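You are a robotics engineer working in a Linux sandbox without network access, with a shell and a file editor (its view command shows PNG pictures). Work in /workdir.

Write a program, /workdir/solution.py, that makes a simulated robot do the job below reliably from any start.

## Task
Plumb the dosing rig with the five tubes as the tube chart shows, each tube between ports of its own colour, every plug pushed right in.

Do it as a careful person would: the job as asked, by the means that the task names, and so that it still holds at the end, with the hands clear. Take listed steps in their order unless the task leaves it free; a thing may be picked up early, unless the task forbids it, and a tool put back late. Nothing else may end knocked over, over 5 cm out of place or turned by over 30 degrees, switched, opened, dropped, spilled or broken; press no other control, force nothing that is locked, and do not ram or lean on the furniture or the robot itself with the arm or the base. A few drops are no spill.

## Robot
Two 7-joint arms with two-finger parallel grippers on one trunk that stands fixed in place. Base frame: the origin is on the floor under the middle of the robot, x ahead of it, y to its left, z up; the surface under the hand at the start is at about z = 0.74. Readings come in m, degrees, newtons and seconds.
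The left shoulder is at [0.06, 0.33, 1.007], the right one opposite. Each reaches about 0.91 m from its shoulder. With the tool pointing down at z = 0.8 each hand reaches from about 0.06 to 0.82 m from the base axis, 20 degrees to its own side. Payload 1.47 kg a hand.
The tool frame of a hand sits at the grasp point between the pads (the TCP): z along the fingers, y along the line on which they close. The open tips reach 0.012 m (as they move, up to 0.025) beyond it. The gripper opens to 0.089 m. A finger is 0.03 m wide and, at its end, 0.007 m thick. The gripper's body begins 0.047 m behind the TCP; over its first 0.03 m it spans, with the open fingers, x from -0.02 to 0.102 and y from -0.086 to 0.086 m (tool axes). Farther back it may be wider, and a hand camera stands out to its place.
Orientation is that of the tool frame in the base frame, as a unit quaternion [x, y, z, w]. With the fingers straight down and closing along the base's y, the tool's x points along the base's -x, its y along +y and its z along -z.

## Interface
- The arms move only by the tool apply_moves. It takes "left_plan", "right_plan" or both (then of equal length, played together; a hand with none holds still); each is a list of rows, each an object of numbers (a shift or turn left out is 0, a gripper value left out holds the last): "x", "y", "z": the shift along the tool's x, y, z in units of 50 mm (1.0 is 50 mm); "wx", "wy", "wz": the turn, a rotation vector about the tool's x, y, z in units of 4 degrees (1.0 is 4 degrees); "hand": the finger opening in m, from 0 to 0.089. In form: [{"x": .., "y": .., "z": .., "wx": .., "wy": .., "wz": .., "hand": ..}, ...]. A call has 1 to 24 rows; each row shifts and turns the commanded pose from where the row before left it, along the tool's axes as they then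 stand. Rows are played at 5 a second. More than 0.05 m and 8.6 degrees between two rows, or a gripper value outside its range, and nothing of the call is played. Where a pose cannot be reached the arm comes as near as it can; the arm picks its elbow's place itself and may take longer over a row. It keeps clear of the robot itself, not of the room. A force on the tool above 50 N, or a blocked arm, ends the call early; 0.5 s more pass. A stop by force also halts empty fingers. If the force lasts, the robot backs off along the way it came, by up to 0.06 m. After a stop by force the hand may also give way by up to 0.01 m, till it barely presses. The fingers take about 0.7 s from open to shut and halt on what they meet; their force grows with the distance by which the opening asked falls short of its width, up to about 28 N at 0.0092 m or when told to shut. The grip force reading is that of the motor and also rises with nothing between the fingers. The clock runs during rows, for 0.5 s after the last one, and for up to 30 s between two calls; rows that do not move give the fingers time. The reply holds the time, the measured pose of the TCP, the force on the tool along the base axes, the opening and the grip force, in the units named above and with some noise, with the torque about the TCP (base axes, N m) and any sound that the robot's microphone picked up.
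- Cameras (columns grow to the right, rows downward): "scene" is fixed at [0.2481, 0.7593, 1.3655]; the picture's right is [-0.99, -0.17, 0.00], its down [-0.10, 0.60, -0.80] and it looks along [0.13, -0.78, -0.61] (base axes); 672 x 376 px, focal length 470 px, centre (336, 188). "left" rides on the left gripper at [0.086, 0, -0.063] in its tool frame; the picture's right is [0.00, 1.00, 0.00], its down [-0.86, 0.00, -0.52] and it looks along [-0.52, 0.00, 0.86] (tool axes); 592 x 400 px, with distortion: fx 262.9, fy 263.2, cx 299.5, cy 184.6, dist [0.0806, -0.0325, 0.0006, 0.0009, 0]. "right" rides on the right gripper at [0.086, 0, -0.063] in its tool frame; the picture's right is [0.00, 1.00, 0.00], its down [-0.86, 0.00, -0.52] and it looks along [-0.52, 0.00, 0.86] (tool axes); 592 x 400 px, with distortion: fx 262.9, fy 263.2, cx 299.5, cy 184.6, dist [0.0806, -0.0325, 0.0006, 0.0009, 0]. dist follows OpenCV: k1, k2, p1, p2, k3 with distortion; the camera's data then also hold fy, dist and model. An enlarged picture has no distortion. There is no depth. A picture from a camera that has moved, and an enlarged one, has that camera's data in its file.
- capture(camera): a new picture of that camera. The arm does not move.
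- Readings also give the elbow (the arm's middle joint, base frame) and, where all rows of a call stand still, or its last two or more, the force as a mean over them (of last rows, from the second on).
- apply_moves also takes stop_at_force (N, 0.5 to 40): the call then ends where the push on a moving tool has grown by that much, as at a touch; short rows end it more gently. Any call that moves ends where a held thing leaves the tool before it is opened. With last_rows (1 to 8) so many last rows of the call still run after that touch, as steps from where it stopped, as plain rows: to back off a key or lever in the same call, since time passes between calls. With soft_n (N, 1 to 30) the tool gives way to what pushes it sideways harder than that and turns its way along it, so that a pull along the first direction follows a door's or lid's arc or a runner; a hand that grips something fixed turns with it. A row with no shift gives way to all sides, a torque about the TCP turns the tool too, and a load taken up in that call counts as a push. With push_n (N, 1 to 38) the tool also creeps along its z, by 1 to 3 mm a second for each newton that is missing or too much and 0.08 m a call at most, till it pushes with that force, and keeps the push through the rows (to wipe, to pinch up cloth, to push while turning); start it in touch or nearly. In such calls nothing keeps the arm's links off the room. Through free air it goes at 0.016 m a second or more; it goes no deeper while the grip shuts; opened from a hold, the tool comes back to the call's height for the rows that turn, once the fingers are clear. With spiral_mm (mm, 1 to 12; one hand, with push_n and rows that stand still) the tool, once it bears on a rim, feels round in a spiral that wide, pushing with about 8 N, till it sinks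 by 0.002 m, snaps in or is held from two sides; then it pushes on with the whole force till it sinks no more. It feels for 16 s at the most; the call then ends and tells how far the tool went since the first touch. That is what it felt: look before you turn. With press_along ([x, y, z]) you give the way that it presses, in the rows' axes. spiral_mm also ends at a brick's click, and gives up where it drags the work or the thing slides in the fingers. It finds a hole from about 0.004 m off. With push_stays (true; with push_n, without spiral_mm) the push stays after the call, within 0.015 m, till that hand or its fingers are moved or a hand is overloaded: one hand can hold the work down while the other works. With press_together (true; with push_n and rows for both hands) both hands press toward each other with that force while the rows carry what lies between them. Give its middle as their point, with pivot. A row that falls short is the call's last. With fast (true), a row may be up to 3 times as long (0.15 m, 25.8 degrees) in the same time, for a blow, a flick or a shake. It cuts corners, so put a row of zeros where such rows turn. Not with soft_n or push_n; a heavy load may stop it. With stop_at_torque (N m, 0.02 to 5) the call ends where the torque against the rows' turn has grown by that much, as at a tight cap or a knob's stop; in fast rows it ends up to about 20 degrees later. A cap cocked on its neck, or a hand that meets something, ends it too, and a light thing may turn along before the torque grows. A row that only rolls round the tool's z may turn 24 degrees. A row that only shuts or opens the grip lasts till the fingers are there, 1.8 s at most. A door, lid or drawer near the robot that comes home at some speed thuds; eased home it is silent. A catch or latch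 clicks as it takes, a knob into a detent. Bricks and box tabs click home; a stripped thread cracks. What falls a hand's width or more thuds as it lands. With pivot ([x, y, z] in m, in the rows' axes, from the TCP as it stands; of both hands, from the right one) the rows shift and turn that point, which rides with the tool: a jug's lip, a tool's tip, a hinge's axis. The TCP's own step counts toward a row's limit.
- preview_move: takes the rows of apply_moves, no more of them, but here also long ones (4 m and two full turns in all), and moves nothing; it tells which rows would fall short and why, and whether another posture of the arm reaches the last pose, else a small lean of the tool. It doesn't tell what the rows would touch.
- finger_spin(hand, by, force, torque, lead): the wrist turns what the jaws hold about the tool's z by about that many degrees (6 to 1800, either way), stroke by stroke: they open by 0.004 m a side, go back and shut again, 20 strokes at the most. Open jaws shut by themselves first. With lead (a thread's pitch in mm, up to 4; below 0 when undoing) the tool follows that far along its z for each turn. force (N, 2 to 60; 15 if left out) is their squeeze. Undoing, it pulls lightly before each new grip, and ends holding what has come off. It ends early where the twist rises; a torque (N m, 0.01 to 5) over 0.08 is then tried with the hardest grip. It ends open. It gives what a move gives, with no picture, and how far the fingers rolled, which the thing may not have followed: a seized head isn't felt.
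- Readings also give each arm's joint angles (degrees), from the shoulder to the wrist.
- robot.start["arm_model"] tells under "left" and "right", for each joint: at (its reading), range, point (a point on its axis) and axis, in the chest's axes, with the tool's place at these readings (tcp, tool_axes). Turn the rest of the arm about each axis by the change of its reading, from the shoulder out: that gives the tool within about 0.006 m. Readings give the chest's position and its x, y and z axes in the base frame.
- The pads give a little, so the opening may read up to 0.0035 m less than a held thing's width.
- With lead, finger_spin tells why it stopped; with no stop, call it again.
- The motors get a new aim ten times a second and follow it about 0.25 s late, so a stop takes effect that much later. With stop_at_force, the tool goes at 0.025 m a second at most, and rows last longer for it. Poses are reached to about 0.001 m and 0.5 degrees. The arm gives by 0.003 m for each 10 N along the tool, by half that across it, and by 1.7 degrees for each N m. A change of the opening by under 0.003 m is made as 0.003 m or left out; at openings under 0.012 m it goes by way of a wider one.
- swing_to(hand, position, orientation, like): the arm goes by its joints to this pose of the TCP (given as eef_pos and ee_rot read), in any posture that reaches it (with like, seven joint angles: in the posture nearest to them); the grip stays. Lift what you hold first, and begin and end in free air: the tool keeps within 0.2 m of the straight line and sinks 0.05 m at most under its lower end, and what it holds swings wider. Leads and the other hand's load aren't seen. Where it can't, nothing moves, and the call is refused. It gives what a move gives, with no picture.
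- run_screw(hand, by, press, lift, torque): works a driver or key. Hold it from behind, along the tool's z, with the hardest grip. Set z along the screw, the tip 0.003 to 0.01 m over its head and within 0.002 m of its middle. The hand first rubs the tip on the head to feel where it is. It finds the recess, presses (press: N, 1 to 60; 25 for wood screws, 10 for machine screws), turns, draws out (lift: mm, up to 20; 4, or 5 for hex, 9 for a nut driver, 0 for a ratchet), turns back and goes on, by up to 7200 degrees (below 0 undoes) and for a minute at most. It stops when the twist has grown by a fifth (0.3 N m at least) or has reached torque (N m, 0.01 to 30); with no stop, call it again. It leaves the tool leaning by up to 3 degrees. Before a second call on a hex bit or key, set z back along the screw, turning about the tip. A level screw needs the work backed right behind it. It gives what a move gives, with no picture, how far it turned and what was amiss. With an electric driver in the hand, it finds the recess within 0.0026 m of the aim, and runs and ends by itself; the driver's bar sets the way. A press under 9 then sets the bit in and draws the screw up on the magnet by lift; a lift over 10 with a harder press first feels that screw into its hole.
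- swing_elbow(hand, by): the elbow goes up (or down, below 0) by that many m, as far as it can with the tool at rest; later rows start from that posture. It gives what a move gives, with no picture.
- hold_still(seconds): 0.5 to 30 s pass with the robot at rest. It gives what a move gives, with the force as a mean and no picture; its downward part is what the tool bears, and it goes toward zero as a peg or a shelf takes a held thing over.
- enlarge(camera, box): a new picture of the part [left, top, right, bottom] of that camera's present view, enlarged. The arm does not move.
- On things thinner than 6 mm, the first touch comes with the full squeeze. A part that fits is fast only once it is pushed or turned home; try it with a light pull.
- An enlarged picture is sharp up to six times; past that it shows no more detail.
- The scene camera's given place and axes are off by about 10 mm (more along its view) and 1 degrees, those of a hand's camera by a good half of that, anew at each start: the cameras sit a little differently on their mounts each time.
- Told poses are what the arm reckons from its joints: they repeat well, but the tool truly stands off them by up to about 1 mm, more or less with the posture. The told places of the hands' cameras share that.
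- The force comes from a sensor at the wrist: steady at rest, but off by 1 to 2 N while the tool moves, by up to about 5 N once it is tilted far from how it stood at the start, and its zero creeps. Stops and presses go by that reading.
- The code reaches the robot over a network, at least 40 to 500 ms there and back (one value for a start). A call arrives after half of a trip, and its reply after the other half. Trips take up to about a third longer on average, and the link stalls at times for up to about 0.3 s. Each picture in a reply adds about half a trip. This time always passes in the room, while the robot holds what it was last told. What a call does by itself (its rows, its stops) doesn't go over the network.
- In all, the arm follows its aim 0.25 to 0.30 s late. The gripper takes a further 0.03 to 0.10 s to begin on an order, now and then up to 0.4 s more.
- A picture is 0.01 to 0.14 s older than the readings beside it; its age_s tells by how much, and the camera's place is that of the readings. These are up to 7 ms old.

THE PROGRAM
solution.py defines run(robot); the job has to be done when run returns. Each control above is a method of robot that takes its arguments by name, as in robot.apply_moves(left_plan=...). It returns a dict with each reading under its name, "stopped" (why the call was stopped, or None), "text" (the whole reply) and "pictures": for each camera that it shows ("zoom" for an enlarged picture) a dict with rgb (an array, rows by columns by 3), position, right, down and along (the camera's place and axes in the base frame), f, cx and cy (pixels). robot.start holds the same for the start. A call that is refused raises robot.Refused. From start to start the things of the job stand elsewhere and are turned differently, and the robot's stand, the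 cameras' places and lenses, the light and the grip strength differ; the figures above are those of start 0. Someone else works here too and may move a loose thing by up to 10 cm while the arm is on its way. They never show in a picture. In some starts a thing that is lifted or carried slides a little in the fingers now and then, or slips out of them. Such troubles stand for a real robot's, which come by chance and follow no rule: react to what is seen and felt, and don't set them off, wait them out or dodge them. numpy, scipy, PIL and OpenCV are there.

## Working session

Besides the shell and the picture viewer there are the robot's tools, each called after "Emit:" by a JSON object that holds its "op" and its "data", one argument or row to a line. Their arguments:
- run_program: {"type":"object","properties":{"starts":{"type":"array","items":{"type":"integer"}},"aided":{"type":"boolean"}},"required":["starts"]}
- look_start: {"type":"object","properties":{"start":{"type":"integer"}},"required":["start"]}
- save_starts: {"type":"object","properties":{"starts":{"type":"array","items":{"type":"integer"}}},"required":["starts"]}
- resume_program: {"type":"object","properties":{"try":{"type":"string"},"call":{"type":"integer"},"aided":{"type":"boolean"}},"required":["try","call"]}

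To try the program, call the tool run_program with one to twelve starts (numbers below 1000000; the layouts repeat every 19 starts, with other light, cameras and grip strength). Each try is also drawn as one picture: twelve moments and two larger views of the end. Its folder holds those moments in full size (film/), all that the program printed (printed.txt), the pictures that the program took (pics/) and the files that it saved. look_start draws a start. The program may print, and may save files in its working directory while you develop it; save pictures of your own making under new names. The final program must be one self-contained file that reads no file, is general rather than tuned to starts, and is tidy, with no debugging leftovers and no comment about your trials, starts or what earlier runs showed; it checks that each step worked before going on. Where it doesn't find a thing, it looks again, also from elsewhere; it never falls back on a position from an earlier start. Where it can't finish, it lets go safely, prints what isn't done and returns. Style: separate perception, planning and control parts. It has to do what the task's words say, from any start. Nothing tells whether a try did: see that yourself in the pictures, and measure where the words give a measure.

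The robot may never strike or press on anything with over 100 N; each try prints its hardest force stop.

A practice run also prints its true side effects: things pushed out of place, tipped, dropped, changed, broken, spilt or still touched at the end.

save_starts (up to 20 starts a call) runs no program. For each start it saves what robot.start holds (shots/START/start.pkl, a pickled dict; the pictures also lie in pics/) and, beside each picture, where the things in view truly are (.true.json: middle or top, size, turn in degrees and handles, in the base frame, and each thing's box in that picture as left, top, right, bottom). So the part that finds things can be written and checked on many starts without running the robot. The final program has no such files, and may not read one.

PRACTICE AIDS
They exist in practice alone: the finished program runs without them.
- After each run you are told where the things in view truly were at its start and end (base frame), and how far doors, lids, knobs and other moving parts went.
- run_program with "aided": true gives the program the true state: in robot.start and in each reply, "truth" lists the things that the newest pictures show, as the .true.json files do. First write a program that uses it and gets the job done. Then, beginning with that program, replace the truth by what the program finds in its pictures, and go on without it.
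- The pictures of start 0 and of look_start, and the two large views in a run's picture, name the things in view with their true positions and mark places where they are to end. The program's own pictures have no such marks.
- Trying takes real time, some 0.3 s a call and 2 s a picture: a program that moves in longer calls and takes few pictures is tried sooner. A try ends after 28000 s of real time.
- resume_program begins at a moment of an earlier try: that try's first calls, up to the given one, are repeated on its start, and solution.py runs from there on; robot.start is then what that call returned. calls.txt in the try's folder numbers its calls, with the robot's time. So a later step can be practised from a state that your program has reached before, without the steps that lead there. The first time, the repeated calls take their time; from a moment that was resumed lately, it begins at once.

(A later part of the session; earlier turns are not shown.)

```bash
cd /workdir && sed -n 1,620p solution.py
```

```text
"""Plumb the dosing rig: plug five tubes into the ports that the tube chart pairs.

The program repeats one cycle until every port is filled: survey the bench with the hand
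cameras, choose a loose plug and its port, grip the plug across its body, stand it upright,
aim it by sight, push it home and check from close by that it stands flush.

Parts: description of the equipment, perception, planning, control, and the job itself.
Lengths are in metres and angles in radians unless a name says otherwise.
"""
import itertools
from contextlib import contextmanager
from dataclasses import dataclass

import cv2
import numpy as np
from scipy.linalg import block_diag
from scipy.ndimage import map_coordinates, maximum_filter, uniform_filter1d
from scipy.optimize import least_squares
from scipy.spatial.distance import cdist
from scipy.spatial.transform import Rotation


# ======================================================================================
# The equipment
# ======================================================================================

TABLE_Z = 0.74
BENCH_COLOUR = np.array([1.13, 1.0, 0.77])              # red, green and blue under neutral light
UP = np.array([0.0, 0.0, 1.0])
HANDS = ("left", "right")
SIDE = {"left": 1.0, "right": -1.0}
COLOURS = ("green", "blue", "yellow")

# The rig's own frame: origin on the bench under the middle of the pump's ports, x to the
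# rig's back, y along the row toward the cleaner.
PORTS = (
    ("cleaner OUT", "green", (0.002, 0.210, 0.066)),
    ("water OUT", "blue", (0.002, 0.135, 0.066)),
    ("pump IN green", "green", (0.0, 0.063, 0.056)),
    ("pump IN blue", "blue", (0.0, 0.021, 0.056)),
    ("pump OUT green", "green", (0.0, -0.021, 0.056)),
    ("pump OUT blue", "blue", (0.0, -0.063, 0.056)),
    ("mixer IN green", "green", (0.014, -0.120, 0.040)),
    ("mixer IN blue", "blue", (0.014, -0.160, 0.040)),
    ("mixer OUT", "yellow", (0.014, -0.200, 0.040)),
    ("spray IN", "yellow", (0.006, -0.290, 0.080)),
)
PORT_NAME = [p[0] for p in PORTS]
PORT_COLOUR = [p[1] for p in PORTS]
PORT_PLACE = np.array([p[2] for p in PORTS])
CHART = ((0, 2), (1, 3), (4, 6), (5, 7), (8, 9))       # the tube chart, from OUT to IN
MATE = {a: b for pair in CHART for a, b in (pair, pair[::-1])}
RING_RADIUS = 0.0096                                    # middle of a port's coloured ring
RING_EDGE = 0.0108                                      # its outer edge

# Solid parts of the bench in the rig's frame, as (low corner, high corner).
RIG_BOXES = np.array([
    ((-0.028, 0.174, 0.0), (0.048, 0.246, 0.066)),      # cleaner
    ((-0.028, 0.103, 0.0), (0.048, 0.167, 0.066)),      # water
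    ((-0.036, 0.100, 0.0), (0.052, 0.250, 0.006)),      # their trays
    ((-0.032, -0.086, 0.0), (0.068, 0.086, 0.056)),     # pump
    ((0.023, -0.062, 0.0), (0.062, 0.062, 0.066)),      # its knobs
    ((-0.018, -0.219, 0.0), (0.044, -0.101, 0.040)),    # mixer
    ((-0.012, -0.308, 0.0), (0.062, -0.272, 0.080)),    # spray head and post
    ((-0.024, -0.334, 0.0), (0.056, -0.246, 0.012)),    # spray tray
    ((0.090, -1.0, 0.0), (0.9, 1.0, 0.10)),             # the charts, leaning back
    ((0.130, -1.0, 0.0), (0.9, 1.0, 0.20)),
    ((0.170, -1.0, 0.0), (0.9, 1.0, 0.32)),
    ((-0.28, 0.355, 0.0), (0.2, 1.0, 0.025)),           # other work at both sides
    ((-0.07, 0.38, 0.0), (0.2, 1.0, 0.10)),
    ((-0.28, 0.52, 0.0), (0.2, 1.0, 0.10)),
    ((-0.28, -1.0, 0.0), (0.2, -0.46, 0.04)),
    ((-0.28, -1.0, 0.0), (0.2, -0.59, 0.10)),
])
ARCHES = np.array([((-0.04, -0.32, 0.0), (0.10, 0.24, 0.21))])      # room that fitted tubes may take up
BENCH_EDGE = -0.275                                     # x of the bench's front edge

# A plug, measured along its axis from the middle of its body toward the spigot.
BODY_HALF = 0.013
BODY_RADIUS = 0.0075
COLLAR_END = -0.021
COLLAR_RADIUS = (0.0046, 0.0032)                        # at the body, at the tube
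SPIGOT_END = 0.027
SPIGOT_RADIUS = 0.00275
TUBE_RADIUS = 0.0022
TUBE_LENGTH = 0.27

# A hand, in its tool frame.
CAMERA_PLACE = np.array([0.086, 0.0, -0.063])
CAMERA_AXES = Rotation.from_matrix(
    np.array([[0.0, 1.0, 0.0], [-0.857, 0.0, -0.515], [-0.515, 0.0, 0.857]]).T).as_matrix()
FINGER_TIP = 0.0255                                     # reach of nearly shut fingers past the TCP
FINGER_HALF = 0.015
WIDE_OPEN = 0.089


def finger_outline(opening):
    """Points on the skin of the two fingers, from the tips backward."""
    tip = FINGER_TIP - 0.0135 * (opening / WIDE_OPEN) ** 3
    sections = ((0.0, 0.007), (0.008, 0.007), (0.016, 0.007), (0.017, 0.013), (0.028, 0.014),
                (0.040, 0.016), (0.050, 0.022), (0.060, 0.033))
    return np.array([(x, side * (opening / 2 + y), tip - back)
                     for (back, thick), side in itertools.product(sections, (-1, 1))
                     for x, y in itertools.product(np.linspace(-FINGER_HALF, FINGER_HALF, 5), (0.0, thick))])


def body_outline(opening):
    """Points on the skin of the gripper's body and its camera."""
    knuckle = 0.064 + 0.022 * opening / WIDE_OPEN
    sections = ((-0.047, 0.017, knuckle - 0.010), (-0.060, 0.019, knuckle), (-0.078, 0.024, 0.060),
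                (-0.100, 0.033, 0.052), (-0.125, 0.038, 0.044), (-0.150, 0.040, 0.040))
    points = [(sx * x, sy * y, z) for z, x, y in sections for sx in (-1, 0, 1) for sy in np.linspace(-1, 1, 9)]
    points += itertools.product((-0.056,), (-0.017, 0.0, 0.017), (-0.080, -0.099, -0.118))
    points += itertools.product((0.078, 0.096, 0.115), (-0.022, 0.0, 0.022), (-0.052, -0.072, -0.092))
    return np.array(points + [(0.04, 0.0, -0.11), (0.06, 0.0, -0.095)])


def hand_outline(opening):
    return np.vstack([finger_outline(opening), body_outline(opening)])


def unit(v):
    v = np.asarray(v, float)
    return v / np.maximum(np.linalg.norm(v, axis=-1, keepdims=True), 1e-12)


def turn(vector):
    """Rotation matrix (or a stack of them) of a rotation vector."""
    return Rotation.from_rotvec(vector).as_matrix()


def turn_of(matrix):
    """Rotation vector (or a stack of them) of a rotation matrix."""
    return Rotation.from_matrix(matrix).as_rotvec()


def across(axis):
    """Two unit vectors square to an axis and to each other."""
    first = unit(np.cross(axis, np.eye(3)[np.argmin(np.abs(axis))]))
    return first, np.cross(axis, first)


def angle_between(a, b):
    return float(np.arccos(np.clip(np.dot(unit(a), unit(b)), -1.0, 1.0)))


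# ======================================================================================
# Perception
# ======================================================================================

class View:
    """One picture of a hand's camera. `gains` balance its colours, `mount` corrects its told place."""

    def __init__(self, picture, hand, opening, gains=1.0, mount=np.zeros(6)):
        self.hand, self.opening = hand, opening
        self.rgb = np.asarray(picture["rgb"])[:, :, :3]
        self.gains = np.float32(gains)
        self.height, self.width = self.rgb.shape[:2]
        self.told_position = np.array(picture["position"], float)
        axes = np.array([picture["right"], picture["down"], picture["along"]], float).T
        self.told_axes = Rotation.from_matrix(axes).as_matrix()
        self.focal = np.array([picture["f"], picture.get("fy", picture["f"])], float)
        self.centre = np.array([picture["cx"], picture["cy"]], float)
        self.dist = np.array(picture.get("dist", np.zeros(5)), float)
        self._maps = {}
        self.set_mount(mount)

    def set_mount(self, mount):
        self.mount = mount
        self.position = self.told_position + self.told_axes @ mount[:3]
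        self.axes = self.told_axes @ turn(mount[3:])

    def project(self, points):
        """Pixels of base-frame points; what lies behind or far aside lands off the picture."""
        local = (np.asarray(points) - self.position) @ self.axes
        xy = np.clip(local[..., :2] / np.maximum(local[..., 2:], 1e-3), -3.0, 3.0)
        x, y = xy[..., 0], xy[..., 1]
        r2 = np.minimum(x * x + y * y, 2.2)
        k1, k2, p1, p2, k3 = self.dist
        radial = 1 + r2 * (k1 + r2 * (k2 + r2 * k3))
        u = x * radial + 2 * p1 * x * y + p2 * (r2 + 2 * x * x)
        v = y * radial + 2 * p2 * x * y + p1 * (r2 + 2 * y * y)
        return np.stack([u, v], -1) * self.focal + self.centre

    def rays(self, pixels):
        pixels = np.asarray(pixels, float)
        flat = ((pixels - self.centre) / self.focal).reshape(-1, 1, 2)
        xy = cv2.undistortPoints(flat, np.eye(3), self.dist).reshape(-1, 2)
        return unit(np.c_[xy, np.ones(len(xy))] @ self.axes.T).reshape(pixels.shape[:-1] + (3,))

    def on_level(self, pixels, z):
        rays = self.rays(pixels)
        return self.position + rays * (z - self.position[2]) / np.minimum(rays[..., 2:], -1e-3)

    def shows(self, pixels, border=0.0):
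        u, v = pixels[..., 0], pixels[..., 1]
        return ((u >= border) & (v >= border)
                & (u <= self.width - 1 - border) & (v <= self.height - 1 - border))

    def pixel_size(self, point):
        """Length that one pixel covers at a point."""
        return max(float((point - self.position) @ self.axes[:, 2]), 0.02) / self.focal[0]

    def _map(self, key, make):
        if key not in self._maps:
            self._maps[key] = make()
        return self._maps[key]

    def tint(self, colour):
        """How strongly each pixel has a tube colour: about 0 for the bench, 1 for a plug."""
        def make():
            r, g, b = np.moveaxis(cv2.GaussianBlur(self.rgb * self.gains, (0, 0), 0.6), -1, 0)
            total = r + g + b + 30.0
            if colour == "green":
                return (g - 0.75 * r - 0.25 * b) / total / 0.24
            if colour == "blue":
                return ((b - r) / total + 0.09) / 0.33
            return ((np.minimum(r, g) - b) / total - 0.075) / 0.20
        return self._map(("tint", colour), make)

    def solid_tint(self, colour):
        """The tint pressed into 0 (not that colour) to 1 (plainly that colour)."""
        return self._map(("solid", colour), lambda: np.clip((self.tint(colour) - 0.15) / 0.6, 0, 1))

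    def shades(self):
        """Red, green and blue on a logarithmic scale."""
        return self._map("shades", lambda: cv2.split(np.log(cv2.GaussianBlur(np.float32(self.rgb), (0, 0), 0.7) + 10)))

    def unhidden(self):
        """1 where the picture shows the room, 0 where it shows the hand's own fingers."""
        def make():
            fingers = finger_outline(self.opening)
            pixels = self.project(self.told_position + (fingers - CAMERA_PLACE) @ CAMERA_AXES @ self.told_axes.T)
            mask = np.ones(self.rgb.shape[:2], np.float32)
            for side in (fingers[:, 1] < 0, fingers[:, 1] > 0):
                cv2.fillConvexPoly(mask, cv2.convexHull(np.int32(pixels[side])), 0.0)
            return cv2.erode(mask, np.ones((5, 5)))
        return self._map("unhidden", make)

    @staticmethod
    def sample(image, pixels):
        """Values of a map at pixels; 0 off the picture."""
        return map_coordinates(image, [pixels[..., 1], pixels[..., 0]], order=1)


def colour_gains(view):
    """Gains that give the bench, which fills much of a first picture, its usual colour."""
    bench = np.array([(x, y, TABLE_Z) for x in np.arange(0.30, 0.50, 0.01) for y in np.arange(-0.4, 0.4, 0.01)])
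    pixels = view.project(bench)
    columns, rows = np.int32(pixels[view.sample(view.unhidden(), pixels) > 0.99]).T
    colours = view.rgb[rows, columns] + 0.5
    ratios = colours / colours[:, 1:2]
    likely = (np.abs(np.log(ratios / BENCH_COLOUR)) < 0.22).all(1) & (colours[:, 1] > 50) & (colours[:, 0] < 250)
    return BENCH_COLOUR / np.median(ratios[likely], axis=0) if likely.sum() > 50 else np.ones(3)


def meet(origins, rays):
    """The point nearest to all of some rays."""
    planes = np.eye(3) - rays[:, :, None] * rays[:, None, :]
    return np.linalg.solve(planes.sum(0) + 1e-9 * np.eye(3), np.einsum("nij,nj->i", planes, origins))


# ---------------------------------------------------------------------------- the rig

def spokes_round(count):
    """Level unit vectors, evenly spread."""
    angles = np.linspace(0, 2 * np.pi, count, endpoint=False)
    return np.c_[np.cos(angles), np.sin(angles), np.zeros(count)]


def ring_marks(view):
    """(colour, pixel) of the coloured rings in a picture: places that a tint of a port's size runs round."""
    step, aside = 0.0012, 0.0048
    x, y = np.meshgrid(np.arange(0.25, 0.85, step), np.arange(-0.55, 0.55, step), indexing="ij")
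    pixels = view.project(np.stack([x, y, np.full_like(x, TABLE_Z + 0.06)], -1))
    marks = []
    for colour in COLOURS:
        from_above = np.clip(view.sample(view.tint(colour), pixels), -0.2, 1.0)
        strength = np.zeros_like(from_above)
        for spoke in spokes_round(12)[:, :2]:
            on, inner, outer = (np.roll(from_above, np.int32(np.rint(-spoke * (RING_RADIUS + d) / step)), (0, 1))
                                for d in (0.0, -aside, aside))
            strength += np.tanh((on - np.maximum(inner, outer)) / 0.15) / 12
        peaks = (strength > 0.35) & (strength == maximum_filter(strength, 15))
        marks += [(colour, pixel) for pixel in pixels[peaks]]
    return marks


def rig_points(pose, local):
    """Base-frame places of rig-frame points, for a rig pose (x, y, z, yaw)."""
    return np.asarray(local) @ turn(UP * pose[3]).T + pose[:3]


def guess_rig(view):
    """The rig pose that explains most ring marks in a picture, or None if too few ports agree."""
    labels, places = [], []
    for (colour, pixel), port in itertools.product(ring_marks(view), range(len(PORTS))):
        if PORT_COLOUR[port] == colour:
            labels.append(port)
            places.append(view.on_level(pixel, TABLE_Z + PORT_PLACE[port, 2]))
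    if not labels:
        return None
    labels, places = np.array(labels), np.array(places)
    best_score, best = 0.0, None
    for yaw in np.radians(np.arange(-40, 40.1, 1.0)):
        origins = places - PORT_PLACE[labels] @ turn(UP * yaw).T
        near = np.exp(-0.5 * (np.linalg.norm(origins[:, None] - origins, axis=-1) / 0.007) ** 2)
        scores = sum(near[:, labels == port].max(1) for port in set(labels))
        k = int(np.argmax(scores))
        if scores[k] > best_score:
            best_score, best = scores[k], np.r_[near[k] @ origins / near[k].sum(), yaw]
    return best if best_score > 5.5 else None


def measure_ring(view, port, place, reach=0.006):
    """Middle of a port's ring in the level plane through `place`, or None.

    The ring is picked up along spokes from its expected middle, so part of it may be hidden.
    """
    spokes = spokes_round(48)
    aside = np.clip(3.5 * view.pixel_size(place), 0.0034, 0.005)       # a ring blurs wider in a distant picture
    tint = view.tint(PORT_COLOUR[port])

    def tint_at(points):
        return np.clip(view.sample(tint, view.project(points)), -0.2, 1.0)

    steps = np.arange(-reach, reach + 1e-6, 0.001)
< truncated lines 328-336 >
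...-2:].mean(1))
        peak = profile.max(1) - floor
        weight = np.clip(profile - (floor + 0.35 * peak)[:, None], 0, None)
        found = radius + (weight @ offsets) / np.maximum(weight.sum(1), 1e-9)
        good = (peak > max(0.15, 0.55 * np.percentile(peak, 85))) & view.shows(view.project(points)).all(1)
        design = np.c_[spokes[:, :2], np.ones(48)]
        for limit in (0.0012, 0.0006, 0.0004):
            if good.sum() < 20:
                return None
            fit = np.linalg.lstsq(design[good], found[good], rcond=None)[0]
            good &= np.abs(design @ fit - found) < limit
        middle, radius = middle + [fit[0], fit[1], 0.0], fit[2]
    return middle if good.sum() >= 20 and abs(radius / RING_RADIUS - 1) < 0.12 else None


@dataclass
class Rig:
    """Where the rig stands, and the camera mount corrections found along with it."""
    pose: np.ndarray
    mounts: dict

    def place(self, local):
        return rig_points(self.pose, local)

    def local(self, points):
        return (np.asarray(points) - self.pose[:3]) @ turn(UP * self.pose[3])

    def direction(self, local):
        return turn(UP * self.pose[3]) @ np.asarray(local, float)

    def port(self, port):
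        return self.place(PORT_PLACE[port])

    def distance(self, points, boxes=RIG_BOXES):
        """Distance of points to the solid parts on the bench; below 0 inside them."""
        local = self.local(points)[..., None, :]
        outside = np.maximum(boxes[:, 0] - local, local - boxes[:, 1])
        return (np.linalg.norm(np.maximum(outside, 0), axis=-1) + np.minimum(outside.max(-1), 0)).min(-1)


def rough_rig(views):
    """The rig as some pictures show it from the cameras' told places, or None."""
    known = [guess for guess in map(guess_rig, views) if guess is not None]
    return Rig(np.median(known, axis=0), dict.fromkeys(HANDS, np.zeros(6))) if known else None


def ring_sightings(view, pose, reach):
    """(port, pixel) of the rings that a picture shows near where a rig pose puts them."""
    sightings = []
    for port, place in enumerate(rig_points(pose, PORT_PLACE)):
        if view.shows(view.project(place)) and unit(view.position - place)[2] > 0.45:
            middle = measure_ring(view, port, place, reach)
            if middle is not None:
                sightings.append((port, view.project(middle)))
    return sightings


def calibrate(views):
    """Fit the rig's pose and both camera mounts to the rings in some pictures, or return None.

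    The arm stands a little off its told pose in every posture, so each picture also gets a
    small correction of its own, which it keeps.
    """
    guesses = [guess_rig(view) for view in views]
    known = [guess for guess in guesses if guess is not None]
    if not known:
        return None
    seen = [[] if guess is None else ring_sightings(view, guess, 0.008) for view, guess in zip(views, guesses)]
    spread = np.r_[0.01, 0.01, 0.01, np.tile([0.005] * 3 + [0.008] * 3, 2),
                   np.tile([0.0008] * 3 + [0.003] * 3, len(views))]

    def unpack(x):
        values = x * spread
        mounts = dict(zip(HANDS, values[3:15].reshape(2, 6)))
        for view, own in zip(views, values[15:].reshape(-1, 6)):
            view.set_mount(mounts[view.hand] + own)
        return Rig(np.array([values[0], values[1], TABLE_Z, values[2]]), mounts)

    def misfit(x):
        places = unpack(x).place(PORT_PLACE)
        errors = np.concatenate([view.project(places[[port for port, _ in found]]) - [pixel for _, pixel in found]
                                 for view, found in zip(views, seen) if found]).ravel() / 0.25
        return np.r_[x[3:], errors / (1 + (errors / 3) ** 2) ** 0.25]

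    x = np.r_[np.median(known, axis=0)[[0, 1, 3]] / spread[:3], np.zeros(len(spread) - 3)]
    for _ in range(2):
        if sum(map(len, seen)) < 8:
            return None
        x = least_squares(misfit, x, max_nfev=12).x
        seen = [ring_sightings(view, unpack(x).pose, 0.003) for view in views]
    if sum(map(len, seen)) < 8 or np.median(np.abs(misfit(x)[len(x) - 3:])) > 2.0:
        return None
    return unpack(x)


# ---------------------------------------------------------------------------- plugs

@dataclass(eq=False)
class Plug:
    """A plug: the middle of its body, and its axis toward the spigot."""
    colour: str
    centre: np.ndarray
    axis: np.ndarray
    match: float = 0.0              # how well the pictures show it, up to 1
    port: int = None                # the port it stands in
    partner: "Plug" = None          # the plug at the tube's other end
    tube: np.ndarray = None         # points along the tube, from this end
    covered: np.ndarray = None      # for each of them, how likely something lies on it

    def at(self, along):
        return self.centre + np.multiply.outer(along, self.axis)


def contour_table():
    """Where a plug's colour ends, as seen from one side. Each row holds a point (along, radius,
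    angle from the eye's side), the way out of the colour (along, radially), and the range of
    cosines between the axis and the way to the eye in which that edge shows."""
    rows = []
    rim, body = BODY_HALF - 0.0003, BODY_RADIUS - 0.0002
    for side in (-1, 1):
        rows += [(along, body, side * np.pi / 2, 0, 1, -1, 1) for along in np.linspace(-0.010, 0.010, 4)]
        for angle, end in itertools.product(side * np.array([0.45, 0.8, 1.15]), (-1, 1)):
            rows.append((end * rim, body - 0.0003, angle, 0.7 * end, 0.7, *sorted((0, -end))))
            rows.append((end * rim, body - 0.0003, np.pi - angle, 0.7 * end, 0.7, *sorted((0, end))))
        rows += [(-BODY_HALF, COLLAR_RADIUS[0], side * angle, -0.7, -0.7, -1, -0.2) for angle in (0.3, 0.9)]
        rows += [(-BODY_HALF - back, COLLAR_RADIUS[0] - 0.175 * back, side * np.pi / 2, 0, -1, -1, -0.65)
                 for back in (0.0015, 0.0035)]
        rows.append((COLLAR_END, TUBE_RADIUS, side * 0.3, 0.7, 0.7, -1, 0.3))
    return np.array(rows).T


CONTOUR = contour_table()
SEATED_CONTOUR = CONTOUR[:, CONTOUR[0] < 0.0]           # the foot of a seated plug merges with the port's ring
# The pads mirror the sides of a held plug, so only its two ends tell where it is.
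HELD_NOSE = np.array([(0.0127, 0.0069, angle, 0.5, 0.85, -1, 1) for angle in np.linspace(-0.75, 0.75, 7)]).T
HELD_TAIL = np.array([(-0.0127, 0.0069, angle, -0.7, 0.7, -1, 1) for angle in (2.0, 2.34, -2.34, -2.0)]
                     + [(-BODY_HALF, COLLAR_RADIUS[0], angle, -0.7, -0.7, -1, 1) for angle in np.linspace(-1.4, 1.4, 6)]
                     + [(COLLAR_END, TUBE_RADIUS, angle, 0.7, 0.7, -1, 1) for angle in np.linspace(-0.9, 0.9, 4)]).T


def edge_steps(view, images, centres, axes, band, contour):
    """For plugs at some poses, by how much each of some maps falls across each point of a contour,
    and the weight of each point: 0 where it does not show."""
    along, radius, angle, out_along, out_radially, low, high = contour
    sight = unit(view.position - centres)
    lateral = unit(np.cross(axes, sight))
    radial = np.sin(angle)[:, None] * lateral[:, None] + np.cos(angle)[:, None] * np.cross(lateral, axes)[:, None]
    cosine = np.sum(axes * sight, 1, keepdims=True)
    shown = (cosine >= low) & (cosine <= high)
    pixels, outward = (view.project(centres[:, None] + (along + d * out_along)[:, None] * axes[:, None]
                                    + (radius + d * out_radially)[:, None] * radial) for d in (0.0, band))
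    falls = [sum(0.5 * np.sign(-d) * view.sample(image, pixels + d * (outward - pixels)) for d in (-1, -0.4, 0.4, 1))
             for image in images]
    return np.array(falls), shown / shown.sum(1, keepdims=True)


def plug_match(view, colour, centres, axes, band, contour=CONTOUR):
    """How well a picture shows plugs at some poses: near 1 for a good fit, 0 for none."""
    falls, weights = edge_steps(view, [view.solid_tint(colour)], centres, axes, band, contour)
    along = np.array([-0.031, -0.027, -0.019, -0.0175, -0.005, 0.0, 0.005, 0.023, 0.027, 0.031])
    line = view.sample(view.solid_tint(colour), view.project(centres[:, None] + along[:, None] * axes[:, None]))
    side_on = np.clip(2.5 * (0.9 - np.abs(np.sum(axes * unit(view.position - centres), 1))), 0, 1)
    ends = 0.2 * (line[:, :2].mean(1) - line[:, 7:].mean(1)) - 0.15 * line[:, 2:4].mean(1)
    edge = (falls[0] * weights).sum(1)
    return np.clip((1 - 0.15 * side_on) * edge + side_on * ends - 0.3 * (1 - line[:, 4:7].min(1)), 0, None)


def seated_match(view, colour, centres, axes, band):
    return plug_match(view, colour, centres, axes, band, SEATED_CONTOUR)


def held_match(view, colour, centres, axes, band):
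    """Like plug_match, for a plug in the hand. It is seen from behind, so that its sides mirror
    the rig and lose their colour: any sharp change of shade will do for the nose."""
    tail = edge_steps(view, [view.solid_tint(colour)], centres, axes, band, HELD_TAIL)[0][0]
    nose = edge_steps(view, view.shades(), centres, axes, min(band, 0.001), HELD_NOSE)[0]
    return 0.6 * tail.mean(1) + 0.4 * np.tanh(np.linalg.norm(nose, axis=0) / 0.3).mean(1)


def witnesses(views, point):
    """Those of some survey pictures that have a point in free view."""
    return [view for view in views if view.shows(view.project(point), 8)
            and view.sample(view.unhidden(), view.project(point[None]))[0] > 0.99]


def lowest_allowed(axes):
    """Height of the middle of a plug that rests on the bench with its axis so."""
    dip, level = -axes[..., 2], np.hypot(axes[..., 0], axes[..., 1])
    return TABLE_Z + np.maximum(SPIGOT_END * dip + SPIGOT_RADIUS * level,
                                BODY_HALF * np.abs(dip) + BODY_RADIUS * level)


def search_plug(views, plug, spread, trust=0.004, rounds=10, count=120, judge=plug_match, weight=0.0):
    """The pose near a guess that fits some pictures best.

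    Each row of `spread` is a way in which the guess may be off: a shift and a change of the
    axis. `trust` is the match that it costs to be off by one such row, and `weight` what it
    costs to hover over the bench.
    """
    random = np.random.default_rng(0)
    mean, shape = np.zeros(len(spread)), np.eye(len(spread))
    finest = [max(0.0004, 1.3 * view.pixel_size(plug.centre)) for view in views]
    for step in range(rounds):
        x = mean + random.normal(size=(count, len(spread))) @ shape
        centres, axes = plug.centre + x @ spread[:, :3], unit(plug.axis + x @ spread[:, 3:])
        band = 0.0025 * 0.72 ** step
        match = np.mean([judge(view, plug.colour, centres, axes, max(band, least))
                         for view, least in zip(views, finest)], 0)
        height = centres[:, 2] - lowest_allowed(axes)
        unlikely = (30 * np.clip(-height - 0.0005, 0, 0.01) * (centres[:, 2] > TABLE_Z)
                    + weight * np.clip((height - 0.002) / 0.02, 0, 1) + 0.5 * np.clip(axes[:, 2] - 0.25, 0, None))
        best = np.argsort(trust * (x * x).sum(1) + unlikely - match)[:count // 8]
        shape = np.linalg.cholesky(0.8 * np.cov(x[best].T) + 0.2 * shape.T @ shape).T
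        mean = x[best].mean(0)
    return Plug(plug.colour, plug.centre + mean @ spread[:, :3], unit(plug.axis + mean @ spread[:, 3:]),
                float(match[best].mean()))


def pose_spread(shifts, tilts):
    """A spread for search_plug, from rows of shifts and rows of changes of the axis."""
    return block_diag(np.array(shifts), np.array(tilts))


def body_marks(view, colour):
    """Pixels in the middle of coloured patches that are as thick as a plug's body."""
    mask = cv2.morphologyEx(np.uint8(view.tint(colour) > 0.45), cv2.MORPH_CLOSE, np.ones((2, 2)))
    depth = cv2.GaussianBlur(cv2.distanceTransform(mask, cv2.DIST_L2, 5), (0, 0), 1.5)
    rows, columns = np.nonzero((depth >= cv2.dilate(depth, np.ones((7, 7)))) & (depth > 1.8))
    marks = []
    for pixel, half_width in zip(np.c_[columns, rows], depth[rows, columns]):
        if 0.0032 < half_width * view.pixel_size(view.on_level(pixel, TABLE_Z)) < 0.014:
            marks.append(pixel)
    return np.array(marks, float).reshape(-1, 2)


def plug_candidates(views, colour, rig):
    """Places where two pictures agree on a plug's body, or one shows it on the bench."""
    marks = [body_marks(view, colour) for view in views]
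    places, lines = [], []
    for view, pixels in zip(views, marks):
        for pixel in pixels:
            lines.append((view, view.rays(pixel)))
            places.append(view.on_level(pixel, TABLE_Z + BODY_RADIUS))
    crossings = []
    for (first, ray), (second, other) in itertools.combinations(lines, 2):
        gap = abs(unit(np.cross(ray, other)) @ (first.position - second.position))
        if first is not second and gap < 0.005:
            crossings.append(meet(np.array([first.position, second.position]), np.array([ray, other])))
    kept = []
    for place in crossings + places:
        x, y, z = rig.local(place)
        if (-0.34 < x < 0.12 and -0.6 < y < 0.5 and z < 0.16 and (z > 0.0 or x < BENCH_EDGE and z > -0.08)
                and rig.distance(place, RIG_BOXES[:8]) > 0.002
                and all(np.linalg.norm(place - other) > 0.005 for other in kept)):
            kept.append(place)
    return kept


DIRECTIONS = np.array([(np.cos(dip) * np.cos(a), np.cos(dip) * np.sin(a), -np.sin(dip))
                       for dip, count in zip(np.radians([-20, 0, 20, 40, 60, 80]), (12, 24, 20, 16, 12, 4))
                       for a in np.arange(count) * 2 * np.pi / count])


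def find_loose_plugs(views, colour, rig, known, most):
    """Up to `most` plugs of a colour, apart from some known ones."""
    guesses = []
    for place in plug_candidates(views, colour, rig):
        seen = witnesses(views, place)
        if seen and all(np.linalg.norm(place - plug.centre) > 0.012 for plug in known):
            centres = np.tile(place, (len(DIRECTIONS), 1))
            match = np.mean([plug_match(view, colour, centres, DIRECTIONS, 0.003) for view in seen], 0)
            guesses.append(Plug(colour, place, DIRECTIONS[np.argmax(match)], match.max()))
    found = []
    for guess in sorted(guesses, key=lambda plug: -plug.match)[:30]:
        if guess.match > 0.15 and all(np.linalg.norm(guess.centre - plug.centre) > 0.012 or plug.match < 0.55
                                      for plug in found):
            seen = witnesses(views, guess.centre)
            shifts = np.diag([0.003, 0.003, 0.003 if len(seen) > 1 else 0.0005])
            tries = [search_plug(seen, Plug(colour, guess.centre, axis),
                                 pose_spread(shifts, 0.25 * np.array(across(axis))), rounds=7, count=64, weight=0.25)
                     for axis in (guess.axis, guess.axis * [-1, -1, 1])]
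            found.append(max(tries, key=lambda plug: plug.match))
            found[-1].match *= 1.0 if len(seen) > 1 else 0.7
    plugs = []
    for plug in sorted(found, key=lambda plug: -plug.match):
```

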